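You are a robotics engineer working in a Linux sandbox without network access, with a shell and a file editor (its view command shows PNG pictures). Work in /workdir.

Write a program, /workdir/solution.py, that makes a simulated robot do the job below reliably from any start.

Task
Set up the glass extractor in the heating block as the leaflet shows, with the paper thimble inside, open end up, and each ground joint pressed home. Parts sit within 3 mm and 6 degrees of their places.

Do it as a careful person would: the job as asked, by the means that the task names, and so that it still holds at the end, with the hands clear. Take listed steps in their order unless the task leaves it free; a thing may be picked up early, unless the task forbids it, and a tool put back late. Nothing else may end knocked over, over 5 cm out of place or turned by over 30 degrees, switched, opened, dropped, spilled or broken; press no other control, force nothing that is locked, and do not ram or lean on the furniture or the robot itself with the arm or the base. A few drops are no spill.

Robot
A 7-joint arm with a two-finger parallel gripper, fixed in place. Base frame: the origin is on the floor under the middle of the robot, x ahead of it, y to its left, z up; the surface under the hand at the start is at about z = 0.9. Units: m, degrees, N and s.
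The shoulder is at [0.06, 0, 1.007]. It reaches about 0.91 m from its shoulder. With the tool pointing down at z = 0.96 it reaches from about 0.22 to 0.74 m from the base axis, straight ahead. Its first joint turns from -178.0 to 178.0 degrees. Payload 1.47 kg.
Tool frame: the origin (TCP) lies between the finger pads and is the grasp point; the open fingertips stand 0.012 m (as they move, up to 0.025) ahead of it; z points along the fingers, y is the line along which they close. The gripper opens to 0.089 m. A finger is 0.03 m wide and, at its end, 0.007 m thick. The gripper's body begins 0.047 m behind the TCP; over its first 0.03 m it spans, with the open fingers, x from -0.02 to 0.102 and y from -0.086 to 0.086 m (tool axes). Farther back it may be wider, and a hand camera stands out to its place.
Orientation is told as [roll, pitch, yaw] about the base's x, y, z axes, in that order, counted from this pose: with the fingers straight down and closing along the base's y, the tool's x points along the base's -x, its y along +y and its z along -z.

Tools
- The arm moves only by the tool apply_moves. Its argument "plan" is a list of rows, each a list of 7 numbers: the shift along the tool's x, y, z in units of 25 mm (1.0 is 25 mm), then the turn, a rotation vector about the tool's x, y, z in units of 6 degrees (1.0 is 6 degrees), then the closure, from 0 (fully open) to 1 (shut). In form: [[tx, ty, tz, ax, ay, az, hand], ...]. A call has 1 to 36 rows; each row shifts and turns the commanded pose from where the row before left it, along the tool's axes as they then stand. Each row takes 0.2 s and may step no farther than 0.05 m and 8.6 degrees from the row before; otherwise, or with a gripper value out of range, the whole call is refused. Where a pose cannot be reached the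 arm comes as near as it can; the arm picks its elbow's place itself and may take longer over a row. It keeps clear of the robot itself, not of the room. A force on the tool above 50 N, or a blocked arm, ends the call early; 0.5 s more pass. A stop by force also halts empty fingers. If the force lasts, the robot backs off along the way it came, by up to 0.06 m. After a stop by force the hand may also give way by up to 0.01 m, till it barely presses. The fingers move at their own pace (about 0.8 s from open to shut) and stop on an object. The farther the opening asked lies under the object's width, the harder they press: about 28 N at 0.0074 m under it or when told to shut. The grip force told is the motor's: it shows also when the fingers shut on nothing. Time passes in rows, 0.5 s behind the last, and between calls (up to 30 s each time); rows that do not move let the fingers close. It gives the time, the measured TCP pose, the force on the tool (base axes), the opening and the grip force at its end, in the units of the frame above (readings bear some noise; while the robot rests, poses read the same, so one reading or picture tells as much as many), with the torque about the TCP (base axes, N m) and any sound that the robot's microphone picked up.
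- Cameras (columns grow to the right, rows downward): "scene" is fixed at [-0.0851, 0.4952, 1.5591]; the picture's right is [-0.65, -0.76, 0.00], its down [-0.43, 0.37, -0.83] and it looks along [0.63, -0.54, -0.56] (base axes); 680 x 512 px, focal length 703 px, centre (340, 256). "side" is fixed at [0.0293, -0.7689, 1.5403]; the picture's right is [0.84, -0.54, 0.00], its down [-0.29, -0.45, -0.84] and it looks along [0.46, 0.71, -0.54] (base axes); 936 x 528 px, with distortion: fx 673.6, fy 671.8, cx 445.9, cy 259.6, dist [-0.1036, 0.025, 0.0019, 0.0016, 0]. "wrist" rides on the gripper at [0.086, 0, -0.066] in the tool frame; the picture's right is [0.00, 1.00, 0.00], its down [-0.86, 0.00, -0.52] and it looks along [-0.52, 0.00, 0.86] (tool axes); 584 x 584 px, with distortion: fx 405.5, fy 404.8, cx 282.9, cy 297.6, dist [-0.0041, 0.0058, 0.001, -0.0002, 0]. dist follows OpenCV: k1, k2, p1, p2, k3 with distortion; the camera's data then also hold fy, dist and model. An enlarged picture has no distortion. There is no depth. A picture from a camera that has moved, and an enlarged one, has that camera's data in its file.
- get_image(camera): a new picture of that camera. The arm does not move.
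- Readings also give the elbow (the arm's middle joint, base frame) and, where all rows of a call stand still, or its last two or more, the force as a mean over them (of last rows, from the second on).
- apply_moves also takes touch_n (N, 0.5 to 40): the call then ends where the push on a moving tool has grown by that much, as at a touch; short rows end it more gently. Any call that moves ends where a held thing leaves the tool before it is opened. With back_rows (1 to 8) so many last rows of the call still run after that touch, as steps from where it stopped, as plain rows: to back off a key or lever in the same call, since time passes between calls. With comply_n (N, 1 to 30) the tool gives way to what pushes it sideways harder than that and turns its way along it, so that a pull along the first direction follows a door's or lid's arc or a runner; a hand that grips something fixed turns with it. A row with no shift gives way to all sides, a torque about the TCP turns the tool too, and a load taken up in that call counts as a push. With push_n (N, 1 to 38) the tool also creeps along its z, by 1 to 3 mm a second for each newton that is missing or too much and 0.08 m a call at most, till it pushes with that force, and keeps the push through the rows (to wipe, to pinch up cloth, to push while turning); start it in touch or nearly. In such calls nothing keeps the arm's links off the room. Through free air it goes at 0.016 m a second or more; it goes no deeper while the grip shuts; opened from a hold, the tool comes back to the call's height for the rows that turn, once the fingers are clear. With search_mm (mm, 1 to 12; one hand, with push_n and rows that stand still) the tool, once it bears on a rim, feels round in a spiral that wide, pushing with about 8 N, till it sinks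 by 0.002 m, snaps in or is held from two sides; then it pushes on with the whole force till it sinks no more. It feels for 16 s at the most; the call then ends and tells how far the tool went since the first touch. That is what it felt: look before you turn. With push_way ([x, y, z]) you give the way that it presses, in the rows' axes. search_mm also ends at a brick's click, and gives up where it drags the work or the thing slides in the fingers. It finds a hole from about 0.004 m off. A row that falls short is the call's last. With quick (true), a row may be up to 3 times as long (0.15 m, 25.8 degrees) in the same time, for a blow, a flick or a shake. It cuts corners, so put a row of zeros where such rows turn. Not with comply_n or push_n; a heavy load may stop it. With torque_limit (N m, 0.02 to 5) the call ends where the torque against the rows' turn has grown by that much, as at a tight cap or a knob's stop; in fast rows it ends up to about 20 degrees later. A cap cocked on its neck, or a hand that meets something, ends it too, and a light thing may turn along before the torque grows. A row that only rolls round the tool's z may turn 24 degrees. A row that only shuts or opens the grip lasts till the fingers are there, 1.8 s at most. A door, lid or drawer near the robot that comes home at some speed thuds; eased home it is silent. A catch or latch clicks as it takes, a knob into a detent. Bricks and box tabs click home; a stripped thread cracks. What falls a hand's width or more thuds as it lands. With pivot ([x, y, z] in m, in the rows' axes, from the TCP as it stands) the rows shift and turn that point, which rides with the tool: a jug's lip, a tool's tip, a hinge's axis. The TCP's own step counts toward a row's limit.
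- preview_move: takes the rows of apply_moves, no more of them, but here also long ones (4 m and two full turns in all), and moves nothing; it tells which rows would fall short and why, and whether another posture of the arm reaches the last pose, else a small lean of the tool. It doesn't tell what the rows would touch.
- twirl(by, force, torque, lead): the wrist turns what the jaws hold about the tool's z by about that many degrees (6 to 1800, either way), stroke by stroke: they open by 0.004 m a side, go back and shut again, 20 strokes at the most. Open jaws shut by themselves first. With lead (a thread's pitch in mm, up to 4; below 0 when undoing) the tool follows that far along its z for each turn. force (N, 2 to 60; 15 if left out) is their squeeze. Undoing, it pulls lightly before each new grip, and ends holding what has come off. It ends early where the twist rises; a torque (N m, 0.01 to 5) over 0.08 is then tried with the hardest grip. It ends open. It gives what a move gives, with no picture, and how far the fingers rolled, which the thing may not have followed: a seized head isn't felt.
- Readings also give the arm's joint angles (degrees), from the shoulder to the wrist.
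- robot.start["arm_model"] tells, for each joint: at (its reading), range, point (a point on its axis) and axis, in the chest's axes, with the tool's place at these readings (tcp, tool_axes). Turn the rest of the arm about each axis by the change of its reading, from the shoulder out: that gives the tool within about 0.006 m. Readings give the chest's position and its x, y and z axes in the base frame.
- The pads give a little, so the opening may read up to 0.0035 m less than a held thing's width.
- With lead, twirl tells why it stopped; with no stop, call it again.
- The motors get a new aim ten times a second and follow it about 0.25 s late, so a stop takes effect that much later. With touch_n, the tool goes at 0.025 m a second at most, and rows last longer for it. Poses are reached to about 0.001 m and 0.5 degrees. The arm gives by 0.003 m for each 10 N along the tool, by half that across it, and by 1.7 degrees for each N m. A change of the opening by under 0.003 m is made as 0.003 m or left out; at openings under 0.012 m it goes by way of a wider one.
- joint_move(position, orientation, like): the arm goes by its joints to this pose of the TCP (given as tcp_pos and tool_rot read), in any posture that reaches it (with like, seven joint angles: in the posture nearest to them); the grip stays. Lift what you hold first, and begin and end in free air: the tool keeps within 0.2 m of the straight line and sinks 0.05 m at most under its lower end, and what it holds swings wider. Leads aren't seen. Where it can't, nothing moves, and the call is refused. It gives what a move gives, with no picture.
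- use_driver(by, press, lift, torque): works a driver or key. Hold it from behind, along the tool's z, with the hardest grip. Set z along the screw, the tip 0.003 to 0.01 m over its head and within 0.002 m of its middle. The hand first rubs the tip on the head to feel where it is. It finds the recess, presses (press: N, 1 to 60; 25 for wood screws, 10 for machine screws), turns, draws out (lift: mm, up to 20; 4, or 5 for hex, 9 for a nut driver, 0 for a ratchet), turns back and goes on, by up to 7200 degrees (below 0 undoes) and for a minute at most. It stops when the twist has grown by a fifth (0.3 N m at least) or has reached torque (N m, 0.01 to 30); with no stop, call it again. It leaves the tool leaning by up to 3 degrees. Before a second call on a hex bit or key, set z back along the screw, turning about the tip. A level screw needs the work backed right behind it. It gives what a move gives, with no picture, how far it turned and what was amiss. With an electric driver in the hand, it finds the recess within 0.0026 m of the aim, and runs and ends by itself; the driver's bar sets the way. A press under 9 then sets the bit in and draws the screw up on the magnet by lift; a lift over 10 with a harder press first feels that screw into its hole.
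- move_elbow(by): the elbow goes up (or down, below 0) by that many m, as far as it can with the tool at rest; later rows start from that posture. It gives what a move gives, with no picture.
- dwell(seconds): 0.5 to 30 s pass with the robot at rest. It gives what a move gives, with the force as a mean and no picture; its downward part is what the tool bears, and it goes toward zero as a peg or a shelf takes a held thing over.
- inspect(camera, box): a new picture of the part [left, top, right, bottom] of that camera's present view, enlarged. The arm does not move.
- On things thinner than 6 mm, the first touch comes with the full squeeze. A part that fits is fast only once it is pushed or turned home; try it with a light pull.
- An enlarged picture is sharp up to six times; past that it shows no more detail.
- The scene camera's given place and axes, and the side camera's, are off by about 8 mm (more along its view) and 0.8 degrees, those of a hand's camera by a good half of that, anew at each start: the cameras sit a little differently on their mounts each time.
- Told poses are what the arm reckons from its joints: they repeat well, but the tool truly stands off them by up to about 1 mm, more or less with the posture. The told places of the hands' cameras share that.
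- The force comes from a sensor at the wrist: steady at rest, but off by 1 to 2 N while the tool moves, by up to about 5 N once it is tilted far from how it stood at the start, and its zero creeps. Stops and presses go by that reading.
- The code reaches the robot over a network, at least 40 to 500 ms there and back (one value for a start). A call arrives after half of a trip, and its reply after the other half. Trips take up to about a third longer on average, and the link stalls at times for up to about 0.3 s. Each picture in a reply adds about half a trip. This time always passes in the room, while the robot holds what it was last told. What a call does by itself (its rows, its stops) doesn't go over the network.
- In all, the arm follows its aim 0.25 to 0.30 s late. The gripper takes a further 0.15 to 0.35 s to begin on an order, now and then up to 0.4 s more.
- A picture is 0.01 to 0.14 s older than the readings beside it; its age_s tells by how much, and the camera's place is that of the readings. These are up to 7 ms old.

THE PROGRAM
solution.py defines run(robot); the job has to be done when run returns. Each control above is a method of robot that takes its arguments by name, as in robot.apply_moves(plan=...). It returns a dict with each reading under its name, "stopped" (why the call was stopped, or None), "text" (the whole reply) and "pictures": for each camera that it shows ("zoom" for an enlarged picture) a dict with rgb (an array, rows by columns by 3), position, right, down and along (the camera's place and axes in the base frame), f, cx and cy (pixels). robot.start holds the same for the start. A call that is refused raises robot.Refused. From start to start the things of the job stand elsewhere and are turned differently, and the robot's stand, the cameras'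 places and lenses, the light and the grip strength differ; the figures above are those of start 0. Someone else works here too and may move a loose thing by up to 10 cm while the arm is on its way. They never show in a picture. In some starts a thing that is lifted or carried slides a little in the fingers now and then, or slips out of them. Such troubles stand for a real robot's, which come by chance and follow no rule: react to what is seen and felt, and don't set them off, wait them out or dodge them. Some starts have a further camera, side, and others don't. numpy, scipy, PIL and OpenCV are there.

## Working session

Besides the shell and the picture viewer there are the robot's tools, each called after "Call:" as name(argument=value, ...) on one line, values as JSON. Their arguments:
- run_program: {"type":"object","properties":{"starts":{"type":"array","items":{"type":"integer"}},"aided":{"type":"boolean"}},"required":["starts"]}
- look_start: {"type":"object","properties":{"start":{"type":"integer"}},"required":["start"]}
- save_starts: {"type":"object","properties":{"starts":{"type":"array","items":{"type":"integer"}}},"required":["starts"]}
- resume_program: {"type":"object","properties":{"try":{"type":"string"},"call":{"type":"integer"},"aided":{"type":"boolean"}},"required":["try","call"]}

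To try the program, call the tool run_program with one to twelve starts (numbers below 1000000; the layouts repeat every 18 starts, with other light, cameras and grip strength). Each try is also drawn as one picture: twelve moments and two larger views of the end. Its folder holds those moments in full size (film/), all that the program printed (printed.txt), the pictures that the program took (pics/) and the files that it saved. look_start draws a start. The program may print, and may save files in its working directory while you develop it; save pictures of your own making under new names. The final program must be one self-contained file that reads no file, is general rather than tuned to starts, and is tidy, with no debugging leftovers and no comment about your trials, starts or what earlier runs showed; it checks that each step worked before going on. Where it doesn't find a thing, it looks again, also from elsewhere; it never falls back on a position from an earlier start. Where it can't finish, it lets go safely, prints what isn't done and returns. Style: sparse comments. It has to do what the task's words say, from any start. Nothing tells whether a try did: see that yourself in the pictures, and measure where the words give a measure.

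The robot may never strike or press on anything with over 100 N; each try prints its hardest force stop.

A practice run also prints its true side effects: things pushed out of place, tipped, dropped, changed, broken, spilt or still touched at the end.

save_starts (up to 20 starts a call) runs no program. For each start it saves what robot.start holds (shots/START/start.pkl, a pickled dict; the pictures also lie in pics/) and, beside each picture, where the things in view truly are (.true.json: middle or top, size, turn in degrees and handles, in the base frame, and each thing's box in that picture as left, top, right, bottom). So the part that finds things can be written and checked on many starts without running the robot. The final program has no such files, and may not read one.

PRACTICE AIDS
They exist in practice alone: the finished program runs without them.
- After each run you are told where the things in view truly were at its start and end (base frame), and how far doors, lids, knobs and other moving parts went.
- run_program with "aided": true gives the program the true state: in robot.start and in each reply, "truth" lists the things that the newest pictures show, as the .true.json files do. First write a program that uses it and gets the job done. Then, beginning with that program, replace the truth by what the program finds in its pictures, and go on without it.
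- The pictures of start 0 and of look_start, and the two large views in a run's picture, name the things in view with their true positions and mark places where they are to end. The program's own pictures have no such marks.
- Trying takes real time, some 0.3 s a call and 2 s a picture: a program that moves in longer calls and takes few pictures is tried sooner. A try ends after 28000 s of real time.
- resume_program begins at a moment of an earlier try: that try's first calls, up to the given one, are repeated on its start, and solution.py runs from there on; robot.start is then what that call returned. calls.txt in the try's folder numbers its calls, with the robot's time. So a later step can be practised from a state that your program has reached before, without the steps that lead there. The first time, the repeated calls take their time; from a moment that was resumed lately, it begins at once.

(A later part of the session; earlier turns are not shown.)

```bash
cd /workdir && cat src/a_geo.py src/b_parts.py src/c_vision.py
```

```text
"""Builds the glass extractor in the heating block, as the leaflet shows.

Things are found by fitting edge models to pictures of the hand camera. A part that lies is stood up
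first, then gripped anew so that it goes onto the stack with the turn that the leaflet gives it.
"""
import copy
import time
from collections import namedtuple

import cv2
import numpy as np
from scipy.spatial import ConvexHull
from scipy.spatial.transform import Rotation

MM = 0.001
OPEN = 0.089
UP = np.array([0.0, 0.0, 1.0])
TOOL_DOWN = np.diag([-1.0, 1.0, -1.0])
RANDOM = np.random.default_rng(0)


class Trouble(Exception):
    """A step went wrong; the job is taken up again after a new look."""


def unit(v):
    v = np.asarray(v, float)
    return v / np.maximum(np.linalg.norm(v, axis=-1, keepdims=True), 1e-12)


def heading(angle):
    return np.stack([np.cos(angle), np.sin(angle), np.zeros_like(angle)], -1)


def azimuth(v):
    return np.arctan2(v[..., 1], v[..., 0])


def wrap(angle):
    return (angle + np.pi) % (2 * np.pi) - np.pi


def circle(count):
    return np.arange(count) * 2 * np.pi / count


def grid(*axes):
    return [a.ravel() for a in np.meshgrid(*axes, indexing='ij')]


def frame(origin, z=UP, x=(1.0, 0.0, 0.0)):
    origin, z, x = np.broadcast_arrays(origin, unit(z), x)
    y = unit(np.cross(z, x))
    T = np.zeros(z.shape[:-1] + (4, 4))
    T[..., :3, :] = np.stack([np.cross(y, z), y, z, origin], -1)
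    T[..., 3, 3] = 1
    return T


def shifted(T, by):
    T, by = np.broadcast_arrays(T, np.asarray(by, float)[..., None, [0, 1, 2, 0]])
    T = T.copy()
    T[..., :3, 3] += by[..., 0, :3]
    return T


def twisted(T, twist, pivot):
    """Shifts by twist[:3] and turns by twist[3:] about the pivot."""
    turn = Rotation.from_rotvec(twist[..., 3:]).as_matrix()
    out = np.broadcast_to(T, turn.shape[:-2] + (4, 4)).copy()
    out[..., :3, 3] -= pivot
    out[..., :3, :] = turn @ out[..., :3, :]
    out[..., :3, 3] += pivot + twist[..., :3]
    return out


def placed(T, points):
    return points @ np.swapaxes(T[..., :3, :3], -1, -2) + T[..., None, :3, 3]


def local(T, points):
    return (points - T[:3, 3]) @ T[:3, :3]


def turn_between(A, B):
    return Rotation.from_matrix(np.swapaxes(A[..., :3, :3], -1, -2) @ B[..., :3, :3]).as_rotvec()


def rod_gap(points, a, b):
    t = np.clip(((points - a) * (b - a)).sum(-1) / ((b - a) ** 2).sum(-1), 0, 1)
    return np.linalg.norm(points - a - t[..., None] * (b - a), axis=-1)


def corner_distance(*gaps):
    return np.sqrt(sum(np.maximum(g, 0) ** 2 for g in gaps)) + np.minimum(np.max(gaps, 0), 0)


def tool_pose(reading):
    T = frame(reading['tcp_pos'])
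    T[:3, :3] = Rotation.from_euler('xyz', reading['tool_rot'], degrees=True).as_matrix() @ TOOL_DOWN
    return T


def tool_angles(T):
    turn = T[:3, :3] @ TOOL_DOWN
    yaw = azimuth(turn[:, 0])
    rest = frame(0.0, UP, heading(yaw))[:3, :3].T @ turn
    return np.degrees([np.arctan2(-rest[1, 2], rest[1, 1]), np.arctan2(-rest[2, 0], rest[0, 0]), yaw]).tolist()


def freedom(shifts=(), turns=()):
    """Rows of twists; each is one standard deviation of a way in which a thing may be off."""
    return np.array([[*v, 0, 0, 0] for v in shifts] + [[0, 0, 0, *v] for v in turns], float)


class Shape:
    """What is seen of a thing: sharp edges, round walls with an outline, and coloured spots. Given in mm."""

    def __init__(self, name, middle, glass=False):
        self.name, self.glass = name, glass
        self.middle = np.array([[0, 0, middle * MM]])
        self.edges = np.zeros((0, 13))
        self.walls = np.zeros((0, 11))
        self.spots, self.rods = [], []

    @property
    def span(self):
        return np.linalg.norm(self.skin - self.middle, axis=1).max()

    def edge(self, points, tangents, face_a, face_b, weight):
        rows = np.hstack(np.broadcast_arrays(points * MM, tangents, face_a, face_b))
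        self.edges = np.vstack([self.edges, np.c_[rows, np.full(len(rows), weight)]])

    def line(self, a, b, face_a, face_b, step=12, weight=1.0):
        a, b = np.array(a, float), np.array(b, float)
        count = max(2, round(np.linalg.norm(b - a) / step))
        self.edge(a + np.outer((np.arange(count) + 0.5) / count, b - a), unit(b - a), face_a, face_b, weight)

    def arc(self, radius, height, face_a, face_b, weight=1.0, angles=None, x=0):
        angles = circle(round(8 + radius * 0.7)) if angles is None else angles
        out = heading(angles)
        self.edge(out * radius + [x, 0, height], np.cross(UP, out), out * face_a[0] + UP * face_a[1],
                  out * face_b[0] + UP * face_b[1], weight)

    def wall(self, a, b, radius_a, radius_b, weight=1.0, hidden_within=0, step=6):
        a, b = np.array(a, float), np.array(b, float)
        length = np.linalg.norm(b - a)
        count = max(1, round(length / step))
        for t, side in zip(*grid((np.arange(count) + 0.5) / count, [-1, 1])):
            self.walls = np.vstack([self.walls, [*(a + t * (b - a)) * MM, *unit(b - a), (radius_a + t * (radius_b - radius_a)) * MM,
                                                 (radius_b - radius_a) / length, side, hidden_within * MM, weight]])

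    def lathe(self, profile):
        """Profile of (radius, height, weight of the edge there), from the foot up."""
        corners = np.array([(0, profile[0][1], 0), *profile, (0, profile[-1][1], 0)], float)
        steps = np.diff(corners[:, :2], axis=0)
        faces = unit(np.c_[steps[:, 1], -steps[:, 0]])
        for i, (radius, height, weight) in enumerate(profile):
            if weight:
                self.arc(radius, height, faces[i], faces[i + 1], weight)
            if steps[i + 1, 1] > 2.5:
                self.wall((0, 0, height), (0, 0, corners[i + 2, 1]), radius, corners[i + 2, 0])

    def spot(self, colour, points, weight, either=1):
        """Of each group of so many points, one has to show the colour."""
        self.spots.append((colour, np.array(points, float) * MM, weight, either))

    def outline(self, eye, every=1):
        """Points, tangents and weights as seen from each eye, all in the thing's own frame."""
        eye = eye[:, None].astype(np.float32)
        edges, walls = self.edges[::every].astype(np.float32), self.walls[::every].astype(np.float32)
        sight = eye - edges[:, :3]
        facing = np.maximum(np.einsum('nmk,mk->nm', sight, edges[:, 6:9]), np.einsum('nmk,mk->nm', sight, edges[:, 9:12])) > 0
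        edge_weight = edges[:, 12] * np.where(facing, np.float32(1), np.float32(0.4 * self.glass))

        centre, axis, (radius, slope, side, hidden, weight) = walls[:, :3], walls[:, 3:6], walls[:, 6:].T
        sight = eye - centre
        along = np.einsum('nmk,mk->nm', sight, axis)
        across = sight - along[..., None] * axis
        reach = np.sqrt(np.einsum('nmk,nmk->nm', across, across)) + 1e-9
        cos = (radius + slope * along) / reach
        sin = side * np.sqrt(np.maximum(1 - cos ** 2, 0))
        out = (cos / reach)[..., None] * across + (sin / reach)[..., None] * np.cross(axis, across)
        points = centre + radius[:, None] * out
        off_axis = np.abs(points[..., 0] * eye[..., 1] - points[..., 1] * eye[..., 0]) / (
            np.hypot(eye[..., 0] - points[..., 0], eye[..., 1] - points[..., 1]) + 1e-9)
        wall_weight = weight * ((np.abs(cos) < 0.95) & ((off_axis >= hidden) | ((points * eye)[..., :2].sum(-1) > 0)))
        shape = (len(eye), len(edges), 3)
        return (np.concatenate([np.broadcast_to(edges[:, :3], shape), points], 1),
                np.concatenate([np.broadcast_to(edges[:, 3:6], shape), axis + slope[:, None] * out], 1),
                np.concatenate([edge_weight, wall_weight], 1))


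class Part(Shape):
    """A round part whose z runs from its foot to its top, with rods (a, b, radius) standing out from it."""

    def __init__(self, name, profile, glass=False, rods=()):
        super().__init__(name, profile[-1][1] / 2, glass)
        self.lathe(profile)
        self.radii, self.heights = np.array(profile, float)[:, :2].T * MM
        self.length, self.radius = self.heights[-1], self.radii.max()
        self.arms = Shape(name, profile[-1][1] / 2)
        self.rods = [(np.array(a) * MM, np.array(b) * MM, radius * MM) for a, b, radius in rods]
        for a, b, radius in rods:
            self.arms.wall(a, b, radius, radius, hidden_within=self.radius / MM + 1, step=3)
        heights = np.linspace(0, self.length, 13)
        self.spine = np.c_[np.outer(heights, UP), np.interp(heights, self.heights, self.radii)][1:-1]
        skin = [heading(circle(10)) * np.interp(h, self.heights, self.radii) + UP * h for h in heights]
        self.skin = np.vstack(skin + [np.linspace(a, b, 4) + radius * way for a, b, radius in self.rods
                                      for way in np.vstack([np.eye(3), -np.eye(3)])])
        self.arms.skin = self.skin

    def rod_distance(self, points):
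        return np.min([np.ones(points.shape[:-1])] + [rod_gap(points, a, b) - radius for a, b, radius in self.rods], 0)

    def distance(self, points):
        height = points[..., 2]
        side = np.hypot(points[..., 0], points[..., 1]) - np.interp(height, self.heights, self.radii)
        return np.minimum(corner_distance(side, np.maximum(-height, height - self.length)), self.rod_distance(points))


class Holder(Shape):
    HALF = np.array([120, 40, 18]) * MM

    def __init__(self):
        super().__init__('holder', 18)
        corners = [(-120, -40), (120, -40), (120, 40), (-120, 40)]
        for a, b in zip(corners, corners[1:] + corners[:1]):
            out = np.cross(unit([b[0] - a[0], b[1] - a[1], 0]), UP)
            self.line((*a, 36), (*b, 36), UP, out)
        self.arc(12.7, 36, (0, 1), (0, 1), x=-85)
        self.arc(16, 36, (0, 1), (0, 1))
        self.spot('wood', [(x, y, 36) for x, y in zip(*grid([-108, -45, 45, 108], [-28, 28]))], 0.5)
        self.spot('dark', [(x + side, 0, 36) for x in (-85, 0) for side in (-6, 6)], 0.4)
        self.skin = np.array([(*c, z) for c in corners for z in (0, 36)]) * MM

    def distance(self, points):
        return corner_distance(*np.moveaxis(np.abs(points - self.middle[0]) - self.HALF, -1, 0))


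class Leaflet(Shape):
    """A card that leans back towards its +y, with two rows of four panels."""
    FOOT, SLOPE, FACE = np.array([0, -96, 6.5]), np.array([0, 0.5, 0.866]), np.array([0, -0.866, 0.5])

    def __init__(self):
        super().__init__('leaflet', 60)
        for x, high in [(-210, 140), (210, 140)] + [(x, 200) for x in np.linspace(-201, 201, 5)]:
            self.line(self.at(x, 7), self.at(x, high), self.FACE, self.FACE, step=20)
        for up in (0, 7, 137):
            self.line(self.at(-205, up), self.at(205, up), self.FACE, self.FACE, step=20)
        for a, b in zip(circle(10), circle(10) + 0.3):
            self.line(*(self.at(151 + 45 * np.cos(t), 63 + 45 * np.sin(t)) for t in (a, b)), self.FACE, self.FACE)
        self.spot('blue', [self.at(-50, 70), self.at(-14, 126)], 0.25)
        self.spot('white', [self.at(x, up) for x, up in zip(*grid([-190, -115, -85, -15, 15, 88, 110, 195], [18, 100]))], 0.5)
        self.skin = np.array([self.at(x, up) for x, up in zip(*grid([-214, 214], [-8, 300]))]) * MM

    def at(self, x, up):
        return self.FOOT + up * self.SLOPE + [x, 0, 0]

    def distance(self, points):
        return corner_distance(np.abs(points[..., 0]) - 0.21, (points - self.FOOT * MM) @ self.FACE, points[..., 2] - 0.268,
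                               -0.096 - points[..., 1]) - 0.002


HOLDER, LEAFLET = Holder(), Leaflet()

BLOCK = Part('heating block', [(60, 0, 0), (60, 44, 0), (58, 46, 1), (31, 46, 1)])
BLOCK.spot('white', heading(circle(8)) * 45 + UP * 46, 0.3)

FLASK = Part('flask', [(25.5, 0, 0.6), (28, 3, 0), (28, 38, 0.5), (23.7, 52, 0), (13.7, 63, 0.3), (14.5, 83, 0),
                       (15.5, 85, 1.5), (12.3, 85, 1)], glass=True)

THIMBLE = Part('thimble', [(11.5, 0, 0), (13.5, 4, 0), (13.5, 60, 1), (11.3, 60, 1)])
THIMBLE.spot('green', [(0, 0, 55)], 0.25)

BODY = Part('extractor body', [(8.3, 0, 0.3), (10.7, 2.5, 0), (11.7, 22, 0), (15, 22, 0.5), (18.5, 27, 0), (19.2, 118, 0),
                               (20.4, 120, 1)], glass=True,
            rods=[((19, 0, 27.5), (29.4, 0, 37.5), 4), ((29.4, 0, 37.5), (29.4, 0, 84), 4), ((29.4, 0, 84), (19, 0, 92), 4),
                  ((-23, -2.7, 31), (-23, -2.7, 82), 2), ((-23, 2.7, 40), (-23, 2.7, 82), 2)])
BODY.spot('glints', [(0, 0, s) for s in np.linspace(6, 114, 10)], 0.3)
for a, b in ((-30, 12), (128, 164)):
    BODY.wall((0, 0, a), (0, 0, b), 19, 19, -1.0)

CONDENSER = Part('condenser', [(12.2, 0, 0.4), (13.8, 2.5, 0), (14.7, 22, 0), (18.9, 22, 0.5), (18.9, 92.5, 0.5), (9.5, 102, 0),
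                               (10, 117.5, 0), (10.8, 119, 1)], glass=True,
                 rods=[((0, a, s), (0, b, s), r) for s in (35.5, 81) for a, b, r in ((19, 31, 6), (31, 44, 3.5))])
CONDENSER.spot('teal', [(0, 0, s) for s in np.linspace(33, 83, 8)], 0.4)
CONDENSER.spot('red', [25 * out + s * UP for s in (35.5, 81) for out in heading(circle(10))], 0.3, either=10)
CONDENSER.arms.spot('red', [(0, 25, 35.5), (0, 25, 81)], 0.4)

TUBE = Part('drying tube', [(5, 0, 0.7), (6.3, 1.5, 0), (7.2, 15, 0), (12, 16, 0.3), (13, 19, 0), (13, 43, 0.7), (13, 53, 0.3), (11, 55, 1)])
TUBE.spot('blue', [(0, 0, s) for s in (22, 28, 34)], 0.2)
TUBE.spot('white', [(0, 0, 55)], 0.2)



PARTS = [FLASK, BODY, THIMBLE, CONDENSER, TUBE]
# What each part goes onto, how high its foot then is on that, and how deep it dips in.
SEATS = {FLASK: (BLOCK, 0.014, 0.032), BODY: (FLASK, 0.063, 0.022), THIMBLE: (BODY, 0.034, 0.046),
         CONDENSER: (BODY, 0.098, 0.022), TUBE: (CONDENSER, 0.104, 0.015)}
HOLES = {BODY: (-0.085, 0, 0.014), CONDENSER: (0, 0, 0.014), TUBE: (0.08, 0, 0.021)}
# Where the fingers may take a part: the height that they stay beyond, towards which end, the width there,
# and how poorly that holds it while it is level.
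GRIPS = {FLASK: [(0.066, 1, 0.031, 0)], THIMBLE: [(0.048, 1, 0.027, 0), (0.043, 1, 0.027, 0)], TUBE: [(0.028, 1, 0.026, 0)],
         BODY: [(0.097, 1, 0.0408, 0), (0.105, 1, 0.0408, 1), (0.021, -1, 0.0234, 1), (0.014, -1, 0.0228, 2)],
         CONDENSER: [(0.103, 1, 0.0216, 2), (0.0433, 1, 0.0378, 0), (0.021, -1, 0.0294, 1), (0.014, -1, 0.0288, 2)]}
class View:
    """A picture with its camera; doubt is how far (m) the camera may truly be from where it is thought."""

    def __init__(self, picture, mount_error=np.eye(4), table_colour=None, hidden=(), doubt=0.0004):
        self.rgb = picture['rgb']
        self.told = frame(picture['position'], picture['along'], picture['right'])
        self.camera = self.told @ mount_error
        self.f, self.centre, self.doubt = picture['f'], np.array([picture['cx'], picture['cy']]) - 0.5, doubt
        self.size = np.array(self.rgb.shape[1::-1])
        self.smooth = cv2.GaussianBlur(self.rgb.astype(np.float32), (0, 0), 0.8)
        self.gx, self.gy = (cv2.Sobel(self.smooth, -1, *d, scale=0.125) for d in ((1, 0), (0, 1)))
        self.noise = max(float(np.median(np.abs(self.gx))) * 1.5, 0.25)
        self.table_colour = np.median(np.log(self.smooth + 3), (0, 1)) if table_colour is None else table_colour
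        self.hidden = list(hidden)
        self.cover_only([])

    def project(self, points):
        p = local(self.camera, points)
        return self.f * p[..., :2] / np.maximum(p[..., 2:], 0.02) + self.centre

    def scale(self, point):
        return self.f / max(local(self.camera, point)[2], 0.05)

    def shows(self, points):
        u, v = np.round(self.project(points)).astype(int).T
        inside = (u >= 0) & (v >= 0) & (u < self.size[0]) & (v < self.size[1])
        return inside & (self.covered[np.clip(v, 0, self.size[1] - 1), np.clip(u, 0, self.size[0] - 1)] == 0)

    def cover_only(self, outlines):
        """Leaves the robot and what each of these sets of points spans out of account."""
        self.covered, self.cache = np.zeros(self.rgb.shape[:2], np.uint8), {}
        for points in self.hidden + outlines:
            points = points[local(self.camera, points)[:, 2] > 0.02]
            if len(points) > 2:
                hull = cv2.convexHull(np.clip(self.project(points), -9999, 9999).astype(np.int32))
                cv2.fillConvexPoly(self.covered, hull, 1)
                cv2.polylines(self.covered, [hull], True, 1, 7)

    def colour(self, name):
        r, g, b = np.moveaxis(np.log(self.smooth + 3) - np.float32(self.table_colour), -1, 0)
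        red, blue = r - g, b - g
        tests = {'wood': (red - 0.1, -blue - 0.15, 0.7 - red), 'red': ((red - 0.45) / 2,), 'blue': ((blue - red - 0.5) / 3,),
                 'teal': ((-red - 0.06) * 1.5, blue + 0.25, 0.7 - g), 'green': (-red - 0.06, (-blue - 0.3) / 2), 'white': (blue - 0.05,),
                 'dark': ((np.percentile(r, 50) - r - 0.9) / 3,)}
        return np.clip(np.min(tests[name], 0) / 0.1, 0, 1)

    def sharp_edges(self):
        """Directions of sharp edges as doubled angles, of a length up to 1; soft shadows give none."""
        if 'sharp' not in self.cache:
            gx, gy = (g - cv2.GaussianBlur(g, (0, 0), 2) for g in (self.gx, self.gy))
            xx, yy, xy = (cv2.GaussianBlur((a * b).mean(2), (0, 0), 1.2) for a, b in ((gx, gx), (gy, gy), (gx, gy)))
            power = xx + yy
            usual = np.median(power if self.covered.all() else power[self.covered == 0]) + 0.02
            way = np.dstack([xx - yy, 2 * xy]) / (power + 4 * usual + 0.2 * cv2.dilate(power, np.ones((7, 7))))[..., None]
            self.cache['sharp'] = 1.2 * way * (self.covered == 0)[..., None]
        return self.cache['sharp']

    def field(self, kind, blur):
        """Edge directions, glints or a colour, spread over so many pixels, with a border of zeros."""
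        blur = 1.4 ** round(np.log(max(blur, 0.7)) / np.log(1.4))
        if self.cache.get(kind, [None])[0] != blur:
            way = self.sharp_edges()
            size = np.hypot(way[..., :1], way[..., 1:])
            if kind == 'edges':
                spread = cv2.GaussianBlur(np.dstack([way * size, size ** 2]), (0, 0), blur)
                out = spread[..., :2] / (spread[..., 2:] + 0.12)
            elif kind == 'glints':
                out = np.clip(cv2.GaussianBlur(size, (0, 0), 4 + blur) * 4 - 0.6, 0, 1)
            else:
                out = np.minimum(cv2.GaussianBlur(self.colour(kind) * (self.covered == 0), (0, 0), blur + 1) * 1.5, 1)
            self.cache[kind] = blur, np.pad(np.dstack([out, self.covered == 0]).astype(np.float32), ((1, 1), (1, 1), (0, 0)))
        return self.cache[kind][1]

    def pick(self, field, p):
        depth = np.maximum(p[..., 2], 0.02)
        u, v = (np.clip(p[..., k] / depth * self.f + (self.centre[k] + 1.5), 0, self.size[k] + 1).astype(np.int32) for k in (0, 1))
        return field.reshape(-1, field.shape[2]).take(v * field.shape[1] + u, 0)

    def evidence(self, shape, poses, blur, every=1):
        """How well the picture bears out each pose (about -0.2 to 0.8), and the share of the thing in sight."""
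        seen_from = (np.linalg.inv(self.camera) @ poses).astype(np.float32)
        eye = -np.einsum('nji,nj->ni', seen_from[:, :3, :3], seen_from[:, :3, 3])
        points, tangents, weight = shape.outline(eye, every)
        p, t = placed(seen_from, points), tangents @ seen_from[:, :3, :3].transpose(0, 2, 1)
        du, dv = (t[..., k] * p[..., 2] - t[..., 2] * p[..., k] for k in (0, 1))
        found = self.pick(self.field('edges', blur), p)
        match = ((dv * dv - du * du) * found[..., 0] - 2 * du * dv * found[..., 1]) / (du * du + dv * dv + 1e-14)
        whole = (shape.edges[:, 12].sum() * (0.8 if shape.glass else 1) + np.where(shape.walls[:, 9] == 0, 1, 0.6) @ np.maximum(shape.walls[:, 10], 0)) / every
        score = (weight * (match - 0.2) * found[..., 2]).sum(1) / whole
        weight = np.maximum(weight, 0)
        for colour, spots, share, either in shape.spots:
            tint = self.pick(self.field(colour, blur), placed(seen_from, spots.astype(np.float32))).reshape(len(poses), -1, either, 2).max(2)
            score += share * ((tint[..., 0] - 0.3) * tint[..., 1]).mean(1)
        return score, (weight * found[..., 2]).sum(1) / (weight.sum(1) + 1e-9)

    def offsets(self, shape, T, width):
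        """Outline points, the way in which each can be measured, how far off the edge lies there, and how surely."""
        points, tangents, weight = (a[0] for a in shape.outline(local(T, self.camera[None, :3, 3])))
        points, tangents = placed(T, points), tangents @ T[:3, :3].T
        keep = (weight > 0) & self.shows(points)
        if keep.sum() < 4:
            return np.zeros((0, 3)), np.zeros((0, 3)), np.zeros(0), np.zeros(0)
        points, tangents, weight = points[keep], tangents[keep], weight[keep]
        scale = self.scale(points.mean(0))
        at = self.project(points)
        along = unit(self.project(points + 1e-4 * tangents) - at)
        across = along[:, ::-1] * [-1, 1]
        sigma = max(width * scale, 1.0)
        steps = np.linspace(-2.5, 2.5, 2 * int(2.5 * sigma + 3) + 1) * sigma
        strip = np.linspace(-1, 1, 5) * np.clip(0.0015 * scale, 2, 7)
        where = at[:, None, None] + steps[:, None, None] * across[:, None, None] + strip[:, None] * along[:, None, None]
        where = where.reshape(len(at), -1, 2).astype(np.float32)
        gx, gy = (cv2.remap(g, where, None, cv2.INTER_LINEAR).reshape(len(at), len(steps), 5, 3).mean(2) for g in (self.gx, self.gy))
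        over, beside = (((gx * d[:, :1, None] + gy * d[:, 1:, None]) ** 2).mean(2) for d in (across, along))
        power = np.maximum(over - 3 * beside, 0)
        strength = power / (power + 3 * self.noise ** 2 + 0.25 * power.max(1, keepdims=True))
        pull = strength ** 2 * np.exp(-0.5 * (steps / sigma) ** 2)
        total = pull.sum(1) * (steps[1] - steps[0])
        offset = pull @ steps / (pull.sum(1) + 1e-9)
        gradient = np.stack([((self.project(points + 1e-4 * e) - at) * across).sum(1) for e in np.eye(3)], 1) / 1e-4
        return points, gradient / scale, offset / scale, weight * total / (total + 0.25)


class Camera:
    def __init__(self, robot, name):
        self.robot, self.name = robot, name
        self.lens = View(robot.start['pictures'][name])
        self.barrel = robot.start['pictures'][name].get('dist', [0])[0]
        self.error, self.table_colour = np.eye(4), None

    def picture(self, at, half, hidden):
        """The part of the camera's view round a pixel, enlarged."""
        half = np.clip(half, self.lens.size / 12, self.lens.size / 2)
        at = np.clip(at, half, self.lens.size - half)
        time.sleep(0.15)
        zoom = self.robot.inspect(camera=self.name, box=[int(b) for b in (*(at - half), *(at + half))])['pictures']['zoom']
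        return View(zoom, self.error, self.table_colour, hidden, 0.0006 if self.name == 'wrist' else 0.001)

    def picture_of(self, centre, span, hidden):
        self.lens.camera = self.lens.told @ self.error
        off = self.lens.project(centre) - self.lens.centre
        at = self.lens.centre + off * (1 + self.barrel * min(off @ off / self.lens.f ** 2, 1))
        return self.picture(at, span * self.lens.scale(centre) * self.lens.size / self.lens.size.min(), hidden)


def support(shape, poses, views, tolerance, every=1):
    """Mean evidence over the views that show the thing."""
    score, seen = np.zeros((2, len(poses)))
    centres = middle(shape, poses)
    for view in views:
        slack = 0.5 * shape.span * view.scale(centres.mean(0))
        inside = np.flatnonzero((np.abs(view.project(centres) - view.size / 2) < view.size / 2 + slack).all(1))
        for batch in np.array_split(inside, len(inside) // 600 + 1) if len(inside) else ():
            evidence, share = view.evidence(shape, poses[batch], tolerance * view.scale(centres[inside].mean(0)), every)
            score[batch] += evidence
            seen[batch] += share
    return score / np.maximum(seen, 0.85) ** 0.8 * min(len(views), 2) ** -0.2


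def middle(shape, T):
    return placed(T, shape.middle)[..., 0, :]


def best_apart(shape, poses, scores, count, apart):
    marks = np.c_[middle(shape, poses), 0.03 * poses[:, :3, 2], 0.015 * poses[:, :3, 0] * (not isinstance(shape, Part))]
    order, chosen = np.argsort(-scores)[:count * 60], []
    while len(order) and len(chosen) < count:
        chosen.append(order[0])
        order = order[np.linalg.norm(marks[order] - marks[order[0]], axis=1) > apart]
    return poses[chosen], scores[chosen]


def climb(shape, poses, views, tolerances, tries=60, ways=None):
    """Random hill climbing from each pose."""
    ways = [liberty(shape, T) if ways is None else ways for T in poses]
    for tolerance in tolerances:
        twists = np.array([RANDOM.normal(size=(tries, len(w))) @ w for w in ways]) * tolerance / MM
        twists *= np.r_[0, RANDOM.uniform(0.2, 1.2, tries - 1)][:, None]
        trials = twisted(np.repeat(poses, tries, 0), twists.reshape(-1, 6), np.repeat(middle(shape, poses), tries, 0))
        scores = support(shape, trials, views, tolerance).reshape(-1, tries)
        poses = trials.reshape(-1, tries, 4, 4)[np.arange(len(poses)), scores.argmax(1)]
    return poses, scores.max(1)


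Fit = namedtuple('Fit', 'poses scores views mount')


def fit(things, views, widths=(2, 1.4, 1, 0.7, 0.5, 0.5), mount=None, height_doubt=0.0):
    """Least squares on the edges of (shape, pose, freedom) triples.

    With mount, the camera's mounting error is fitted too, and with height_doubt a common height of the things.
    """
    ends = np.cumsum([0] + [len(ways) for _, _, ways in things])
    common = ends[-1] + 3 * len(views)
    x = np.zeros(common + 7)
    mount_doubt = np.array([0.007] * 3 + [0.012] * 3)
    cameras, views = [view.camera for view in views], [copy.copy(view) for view in views]

    def poses():
        return [shifted(twisted(T, x[a:b] @ ways, middle(shape, T)), UP * x[-1] * height_doubt)
                for (shape, T, ways), a, b in zip(things, ends, ends[1:])]

    def correction():
        return twisted(np.eye(4), x[common:-1] * mount_doubt, 0)

    for width in np.repeat(widths, 2) * MM:
        normal, right = np.eye(len(x)), -x
        for k, view in enumerate(views):
            own = slice(ends[-1] + 3 * k, ends[-1] + 3 * k + 3)
            view.camera = shifted(cameras[k] @ correction(), x[own] * view.doubt)
            for (shape, _, ways), T, a, b in zip(things, poses(), ends, ends[1:]):
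                points, way, offset, weight = view.offsets(shape, T, width)
                rows = np.zeros((len(points), len(x)))
                rows[:, a:b] = np.c_[way, np.cross(points - middle(shape, T), way)] @ ways.T
                rows[:, own] = -way * view.doubt
                if mount is not None:
                    seen = way @ view.camera[:3, :3]
                    rows[:, common:-1] = -np.c_[seen, np.cross(local(view.camera, points), seen)] * mount_doubt
                    rows[:, -1] = way[:, 2] * height_doubt
                weight = weight / (1 + (offset / width) ** 2) / (width + 0.0003) ** 2
                normal, right = normal + rows.T @ (rows * weight[:, None]), right + rows.T @ (weight * offset)
        x = x + np.linalg.solve(normal, right)
    scores = [support(shape, T[None], views, 0.5 * MM)[0] for (shape, _, _), T in zip(things, poses())]
    return Fit(poses(), scores, views, None if mount is None else mount @ correction())
```

```bash
cd /workdir && cat src/d_arm.py src/e_robot.py
```

```text
class Arm:
    """The arm's joints; postures and poses come in batches."""

    def __init__(self, start):
        model = start['arm_model']
        chest = np.array(start['chest axes'])
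        self.points = np.array(model['point']) @ chest + start['chest position']
        self.axes = unit(np.array(model['axis']) @ chest)
        to_zero = self.links(-np.radians([model['at']]))
        self.points, self.axes = (a[0] for a in self.joints(to_zero))
        self.tool = to_zero[0, 6] @ tool_pose(start)
        self.low, self.high = np.radians(model['range']).T + [[0.1], [-0.1]]
        self.low[[1, 3]] = np.radians([-60, 44])

    def links(self, q):
        cross = np.cross(np.eye(3), self.axes[:, None])
        turn = np.eye(3) + np.sin(q)[..., None, None] * cross + (1 - np.cos(q))[..., None, None] * (cross @ cross)
        links = np.tile(np.eye(4), (len(q), 7, 1, 1))
        links[..., :3, :3] = turn
        links[..., :3, 3] = self.points - np.einsum('njab,jb->nja', turn, self.points)
        for j in range(1, 7):
            links[:, j] = links[:, j - 1] @ links[:, j]
        return links

    def joints(self, links):
        turn = links[..., :3, :3]
        return np.einsum('njab,jb->nja', turn, self.points) + links[..., :3, 3], np.einsum('njab,jb->nja', turn, self.axes)

    def tool_at(self, q):
        return self.links(q)[:, 6] @ self.tool

    def solve(self, goals, q, steps=25):
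        """The postures next to q that give these tool poses, and whether they do."""
        q, miss = np.clip(q, self.low, self.high), np.ones(len(q))
        busy = np.arange(len(q))
        for _ in range(steps):
            links = self.links(q[busy])
            (points, axes), now = self.joints(links), links[:, 6] @ self.tool
            turn = np.einsum('nab,nb->na', now[:, :3, :3], turn_between(now, goals[busy]))
            error = np.c_[goals[busy, :3, 3] - now[:, :3, 3], 0.3 * turn]
            miss[busy] = np.linalg.norm(error, axis=1)
            jacobian = np.concatenate([np.cross(axes, now[:, None, :3, 3] - points), 0.3 * axes], 2)
            ease = np.tile([1, 1, 0.6, 1, 1, 1, 1], (len(busy), 1))
            for _ in range(2):
                eased = jacobian * ease[..., None]
                step = ease * (eased @ np.linalg.solve(eased.transpose(0, 2, 1) @ eased + 3e-4 * np.eye(6), error[..., None]))[..., 0]
                ease = ease * np.where(step > 0, q[busy] < self.high, q[busy] > self.low)
            step *= 0.4 / np.maximum(np.abs(step).max(1, keepdims=True), 0.4)
            q[busy] = np.clip(q[busy] + step, self.low, self.high)
            busy = busy[miss[busy] > 0.0005]
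            if not len(busy):
                break
        return q, miss < 0.001

    def postures(self, goals):
        """Postures for these tool poses, each with the index of its pose."""
        wrist = goals[:, :3, 3] - 0.25 * goals[:, :3, 2] - self.points[0]
        index = np.flatnonzero(np.linalg.norm(wrist, axis=1) < 0.73)
        if not len(index):
            return np.zeros((0, 7)), index
        wrist = wrist[index]
        bend = np.arccos(np.clip(np.linalg.norm(wrist, axis=1) / 0.66, 0, 0.95))
        q = np.zeros((len(index), 7))
        q[:, 0], q[:, 1], q[:, 3] = azimuth(wrist), np.arccos(unit(wrist)[:, 2]) - bend - 0.2, 0.4 + 2 * bend
        basis = frame(0.0, self.axes[4], np.cross(self.axes[5], self.axes[4]))[:3, :3]
        rest = self.links(q)[:, 3, :3, :3].transpose(0, 2, 1) @ goals[index, :3, :3] @ self.tool[:3, :3].T
        q[:, 4:] = Rotation.from_matrix(basis.T @ rest @ basis).as_euler('ZYZ')
        flipped = q * [1, 1, 1, 1, 1, -1, 1] + [0, 0, 0, 0, np.pi, 0, np.pi]
        index = np.tile(index, 2)
        q, found = self.solve(goals[index], wrap(np.vstack([q, flipped])))
        return q[found], index[found]

    def strain(self, q):
        """Grows as a posture gets awkward."""
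        room = np.minimum(q - self.low, self.high - q)
        return (0.4 * np.abs(q[:, 2]) + 0.15 * q[:, 4] ** 2 + 2.5 * np.maximum(0.3 - room, 0).sum(1)
                + 2 * np.maximum(0.35 - np.abs(q[:, 5]), 0))

    def bulk(self, q):
        """Tool poses, spheres round the forearm and the wrist, and the rods that the hand has to keep clear of."""
        links = self.links(q)
        points, axes = self.joints(links)
        wrist = points[:, 4]
        centres = ([wrist - back * axes[:, 4] for back in np.linspace(0.06, 0.34, 6)]
                   + [points[:, 3], points[:, 6], wrist + 0.04 * axes[:, 5], wrist - 0.04 * axes[:, 5]])
        rods = [(points[:, 0] - 0.3 * UP, points[:, 0], 0.1), (points[:, 0], points[:, 3], 0.08), (centres[5], wrist, 0.05)]
        return links[:, 6] @ self.tool, np.stack(centres, 1), rods


def tips_ahead(opening):
    return np.sqrt(0.055 ** 2 - (opening / 2 - 0.009) ** 2) - 0.030


FINGER = np.array([(x, y, 0, 0) for x, y in zip(*grid(np.linspace(-15, 15, 5), [0, 7]))]
                  + [(x, 0, -back, 0) for x, back in zip(*grid([-15, 15], [7, 14, 21, 28, 36, 45]))]
                  + [(x, r, -back, r) for back, r, count in ((5, 5, 4), (13, 7, 3), (23, 8.5, 3), (35, 10, 2), (52, 15, 1))
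                     for x in np.linspace(r - 15, 15 - r, count)]) * MM
FINGER_OUTLINE = np.array([(x, y, z) for x in (-15, 16) for y, z in ((-0.3, 0.5), (7, 0.5), (13, -12), (25, -55), (0, -55))]) * MM
PALM = np.array([(0, -25, -88, 24), (0, 0, -88, 24), (0, 25, -88, 24), (0, 0, -122, 46), (0, 0, -160, 52), (0, 0, -205, 56),
                 (-45, 0, -130, 36), (92, 0, -77, 28), (72, 0, -102, 18), (55, 0, -122, 18)]) * MM


def hand(opening):
    """Spheres (x, y, z, radius) that fill the hand, in the tool frame: one finger, the other, then the rest."""
    half = opening / 2
    finger = np.vstack([FINGER + [0, half, tips_ahead(opening), 0], (0, half + 0.024, -0.06, 0.02),
                        (0, half / 2 + 0.032, -0.085, 0.022), (0, half / 2 + 0.016, -0.05, 0.008)])
    return np.vstack([finger, finger * [1, -1, 1, 1], PALM])


def loaded(part, in_hand, width):
    return np.vstack([hand(width), np.c_[placed(in_hand, part.skin), np.zeros(len(part.skin))]])


class Bench:
    """Where the things are thought to be."""

    def __init__(self, arm, level, poses):
        self.arm, self.level, self.poses, self.reach = arm, level, poses, 0.86

    def gaps(self, points, without=()):
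        """Distances to the nearest thing, exact up to some centimetres."""
        gap = np.minimum(points[..., 2] - self.level,
                         np.maximum(self.reach - np.hypot(points[..., 0], points[..., 1]), points[..., 2] - self.level - 0.45))
        for shape, T in self.poses.items():
            if shape not in without:
                near = ((points - middle(shape, T)) ** 2).sum(-1) < (shape.span + 0.08) ** 2
                gap[near] = np.minimum(gap[near], shape.distance(local(T, points[near])))
        return gap

    def room(self, poses, spheres, without=()):
        return (self.gaps(placed(poses, spheres[..., :3]), without) - spheres[..., 3]).min(-1)

    def arm_room(self, q):
        tool, centres, rods = self.arm.bulk(q)
        spheres = hand(OPEN)
        spheres = spheres[(spheres[:, 3] > 0.006) & (spheres[:, 2] > -0.14)]
        own = [(rod_gap(placed(tool, spheres[:, :3]), a[:, None], b[:, None]) - spheres[:, 3]).min(1) - r for a, b, r in rods]
        return np.min([self.gaps(centres).min(1) - 0.065, *own], 0)

    def route(self, start, goal, load, carried=None):
        """Postures to pass so that the load's spheres touch nothing, and a carried axis leans no more than it must."""
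        ends = np.array([start, goal])
        rise = np.r_[np.linspace(0, 0.25, 11), RANDOM.uniform(0, 0.3, 69)]
        shift = (RANDOM.normal(size=(80, 2, 3)) * np.maximum(np.arange(80) - 10, 0)[:, None, None] * 0.002).clip(-0.25, 0.25)
        tools = self.arm.tool_at(ends)
        height = tools[:, 2, 3]
        shift[..., 2] = np.maximum(shift[..., 2] + height.min() + rise[:, None] * 1.5 - height, 0)
        vias = self.arm.solve(shifted(tools, shift).reshape(-1, 4, 4), np.tile(ends, (80, 1)), 12)[0].reshape(80, 2, 7)
        vias[0] = ends
        for via in vias:
            corners = np.vstack([start, via, goal])
            corners = corners[np.r_[True, np.abs(np.diff(corners, axis=0)).max(1) > 0.02]]
            corners = np.vstack([corners[:max(len(corners) - 1, 1)], goal])
            path = subdivided(corners, 0.03)
            tools = self.arm.tool_at(path)
            room = np.minimum(self.room(tools, load), self.arm_room(path) + 0.015)
            gone = np.linalg.norm(tools[:, None, :3, 3] - tools[[0, -1], :3, 3], axis=2)
            need = np.minimum((room[[0, -1]] - 0.002 + 0.15 * gone).min(1), 0.018)
            lean = np.zeros(2) if carried is None else np.arccos(np.clip(tools[:, 2, :3] @ carried, -1, 1))
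            if (room >= need).all() and lean.max() < lean[[0, -1]].max() * 1.3 + 0.3:
                return subdivided(corners, np.array([0.9, 0.6, 0.9, 0.7, 1.1, 0.9, 2.2]))[1:]
        return None


def subdivided(corners, step):
    legs = [np.linspace(a, b, int(np.abs((b - a) / step).max()) + 2)[1:] for a, b in zip(corners, corners[1:])]
    return np.vstack([corners[0], *legs])

class Worker:
    """Moves the arm among the known things and takes pictures."""

    def __init__(self, robot):
        self.robot, self.reading = robot, robot.start
        self.arm = Arm(robot.start)
        self.bench = Bench(self.arm, 0.9, {})
        self.wrist, self.fixed = Camera(robot, 'wrist'), []
        self.mount = np.linalg.inv(self.tool) @ self.wrist.lens.told
        self.opening, self.held, self.in_hand, self.held_width = OPEN, None, None, 0.0

    @property
    def tool(self):
        return tool_pose(self.reading)

    @property
    def posture(self):
        return np.radians(self.reading['joint angles'])

    def load(self):
        return loaded(self.held, self.in_hand, self.held_width) if self.held else hand(self.opening)

    def call(self, control, **arguments):
        self.reading = getattr(self.robot, control)(**arguments)
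        if self.held and ('left the tool' in self.reading['text'] or self.reading['grip_width'] < self.held_width - 0.003):
            part, self.held = self.held, None
            self.bench.poses[part] = self.tool @ self.in_hand
            raise Trouble(f'the {part.name} slipped out of the fingers')
        return self.reading

    def rows(self, plan, **options):
        closure = 1 - self.opening / OPEN
        return self.call('apply_moves', plan=[[*map(float, row), float(closure)] for row in plan], **options)

    def set_opening(self, opening):
        if opening != self.opening:
            self.opening = opening
            self.rows(np.zeros((3, 6)))
        return self.reading['grip_width']

    def slide(self, goal, step=0.02, **options):
        """Moves the tool in a straight line and tells whether it got there."""
        start = self.tool
        shift, turn = local(start, goal[:3, 3]), turn_between(start, goal)
        count = int(min(max(np.linalg.norm(shift) / step, np.linalg.norm(turn) / 0.1), 35)) + 1
        shifts = Rotation.from_rotvec(np.outer(np.arange(count), turn / count)).inv().apply(shift / count)
        self.rows(np.c_[shifts / 0.025, np.tile(np.degrees(turn) / 6 / count, (count, 1))], **options)
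        return np.linalg.norm(self.tool[:3, 3] - goal[:3, 3]) < 0.0025

    def travel(self, goal, posture):
        """Goes to a tool pose round everything that is known, and tells whether it got there."""
        carried = self.in_hand[:3, 2] if self.held else None
        path = self.bench.route(self.posture, posture, self.load(), carried)
        if path is None:
            return False
        for q, T in zip(path, [*self.arm.tool_at(path)[:-1], goal]):
            try:
                self.call('joint_move', position=T[:3, 3].tolist(), orientation=tool_angles(T), like=np.degrees(q).tolist())
            except self.robot.Refused:
                return False
            if self.reading['stopped']:
                raise Trouble('the arm was stopped on its way')
            if np.abs(self.posture - q).max() > 0.5:
                return False
        return True

    def fingers(self):
        outline = FINGER_OUTLINE + [0, self.reading['grip_width'] / 2, tips_ahead(self.reading['grip_width'])]
        return [placed(self.tool, outline * [1, side, 1]) for side in (1, -1)]

    def picture_of(self, centre, span):
        self.wrist.lens.told = self.tool @ self.mount
        return self.wrist.picture_of(centre, span, self.fingers())

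    def picture_from(self, camera, centre, span):
        """A picture by a fixed camera, without what the arm hides in it."""
        _, centres, rods = self.arm.bulk(self.posture[None])
        spheres = hand(self.reading['grip_width'])
        spheres = spheres[spheres[:, 3] > 0.012]
        spheres = np.vstack([np.c_[placed(self.tool, spheres[:, :3]), spheres[:, 3]], np.c_[centres[0], np.full(len(centres[0]), 0.055)],
                             *(np.c_[np.linspace(a[0], b[0], 8), np.full(8, 0.07)] for a, b, _ in rods[:2])])
        eye = camera.lens.told
        spheres = spheres[local(eye, spheres[:, :3])[:, 2] < local(eye, centre)[2] + 0.02]
        ring = heading(circle(10)) @ eye[:3, :3].T
        return camera.picture_of(centre, span, self.fingers() + [s[:3] + s[3] * ring for s in spheres])

    def tiles(self):
        size = self.wrist.lens.size
        return [self.wrist.picture(size * at, size / 4, self.fingers()) for at in np.transpose(grid([0.25, 0.75], [0.25, 0.75]))]

    def go_to_see(self, cameras, costs):
        """Takes the hand camera to the handiest of these poses and gives its index, or None."""
        goals = cameras @ np.linalg.inv(self.mount)
        free = np.flatnonzero(np.isfinite(costs))
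        free = free[(self.bench.room(goals[free], self.load()) > 0.02) & (goals[free, 2, 3] > self.bench.level + 0.11)]
        q, index = self.arm.postures(goals[free])
        index = free[index]
        if len(q):
            costs = costs[index] + self.arm.strain(q) + 0.25 * np.abs(q - self.posture) @ [1, 1, 1, 1, 0.8, 0.8, 0.4]
            costs[self.bench.arm_room(q) < 0.005] = np.inf
            for k in np.argsort(costs)[:8]:
                if np.isfinite(costs[k]) and self.travel(goals[index[k]], q[k]):
                    return index[k]
        return None

    def close_ups(self, shape, T, dips, margin=0.025):
        """Pictures of a thing from several sides, looking down by about so many degrees."""
        centre, span = middle(shape, T), shape.span + margin
        way, down, roll, distance = grid(circle(12), np.radians([25, 40, 52, 64, 76, 88]), circle(4), 0.11 + span * np.array([1.1, 1.6]))
        sight = heading(way) * np.cos(down)[:, None] - np.outer(np.sin(down), UP)
        right = Rotation.from_rotvec(sight * roll[:, None]).apply(heading(way + np.pi / 2))
        cameras = frame(centre - sight * distance[:, None], sight, right)
        marks = placed(T, shape.middle * [[0.4], [1], [2]])
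        rays = marks[:, None] - sight[:, None, None] * np.linspace(0.01, 0.2, 14)[:, None]
        others = [s for s in self.bench.poses if s is shape or self.bench.poses[s][2, 3] < T[2, 3] - 0.005 and s.glass]
        hidden = (self.bench.gaps(rays, others).min(2) < 0.004).sum(1)
        costs = 1.5 * hidden + 4 * distance
        views = []
        for dip in dips:
            k = self.go_to_see(cameras, costs + np.abs(np.degrees(down) - dip) / (20 if dip < 90 else 4))
            if k is None:
                break
            views.append(self.picture_of(centre, span))
            costs = costs + np.maximum(55 - np.degrees(np.arccos(np.clip(sight @ sight[k], -1, 1))), 0) ** 2 / 400
        return views

    def park(self):
        """Lifts the hand well clear of everything."""
        way, out, high = grid(azimuth(self.tool[:3, 3]) + np.radians([0, -20, 20]), [0.36, 0.42], [0.36, 0.42])
        places = heading(way) * out[:, None] + np.outer(self.bench.level + high, UP)
        self.go_to_see(frame(places, -UP, -heading(way)) @ self.mount, -20 * high)

    def overview(self, sweep=0):
        """Pictures from straight above, in an arc round the place that the scene camera looks at."""
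        scene = View(self.robot.start['pictures']['scene']).camera
        shoulder = self.arm.points[0] * [1, 1, 0]
        ahead = azimuth(scene[:3, 3] + scene[:3, 2] * (self.bench.level - scene[2, 3]) / scene[2, 2] - shoulder)
        ways = ahead + np.radians([-52, -26, 0, 26, 52] if sweep % 2 else [-36, -12, 12, 36])
        out, high, roll = grid(np.array([0.53, 0.5, 0.46, 0.4]), [0.43, 0.47, 0.51], np.radians([-90, -75, -105]))
        costs = 20 * (high + np.abs(out - (0.53, 0.46, 0.4)[sweep])) + np.abs(roll + np.pi / 2)
        views = []
        for way in ways if self.posture[0] < ahead else ways[::-1]:
            places = shoulder + np.outer(out, heading(way)) + np.outer(self.bench.level + high, UP)
            self.go_to_see(frame(places, -UP, heading(way + roll)), costs)
            views += self.tiles()
        return views
```

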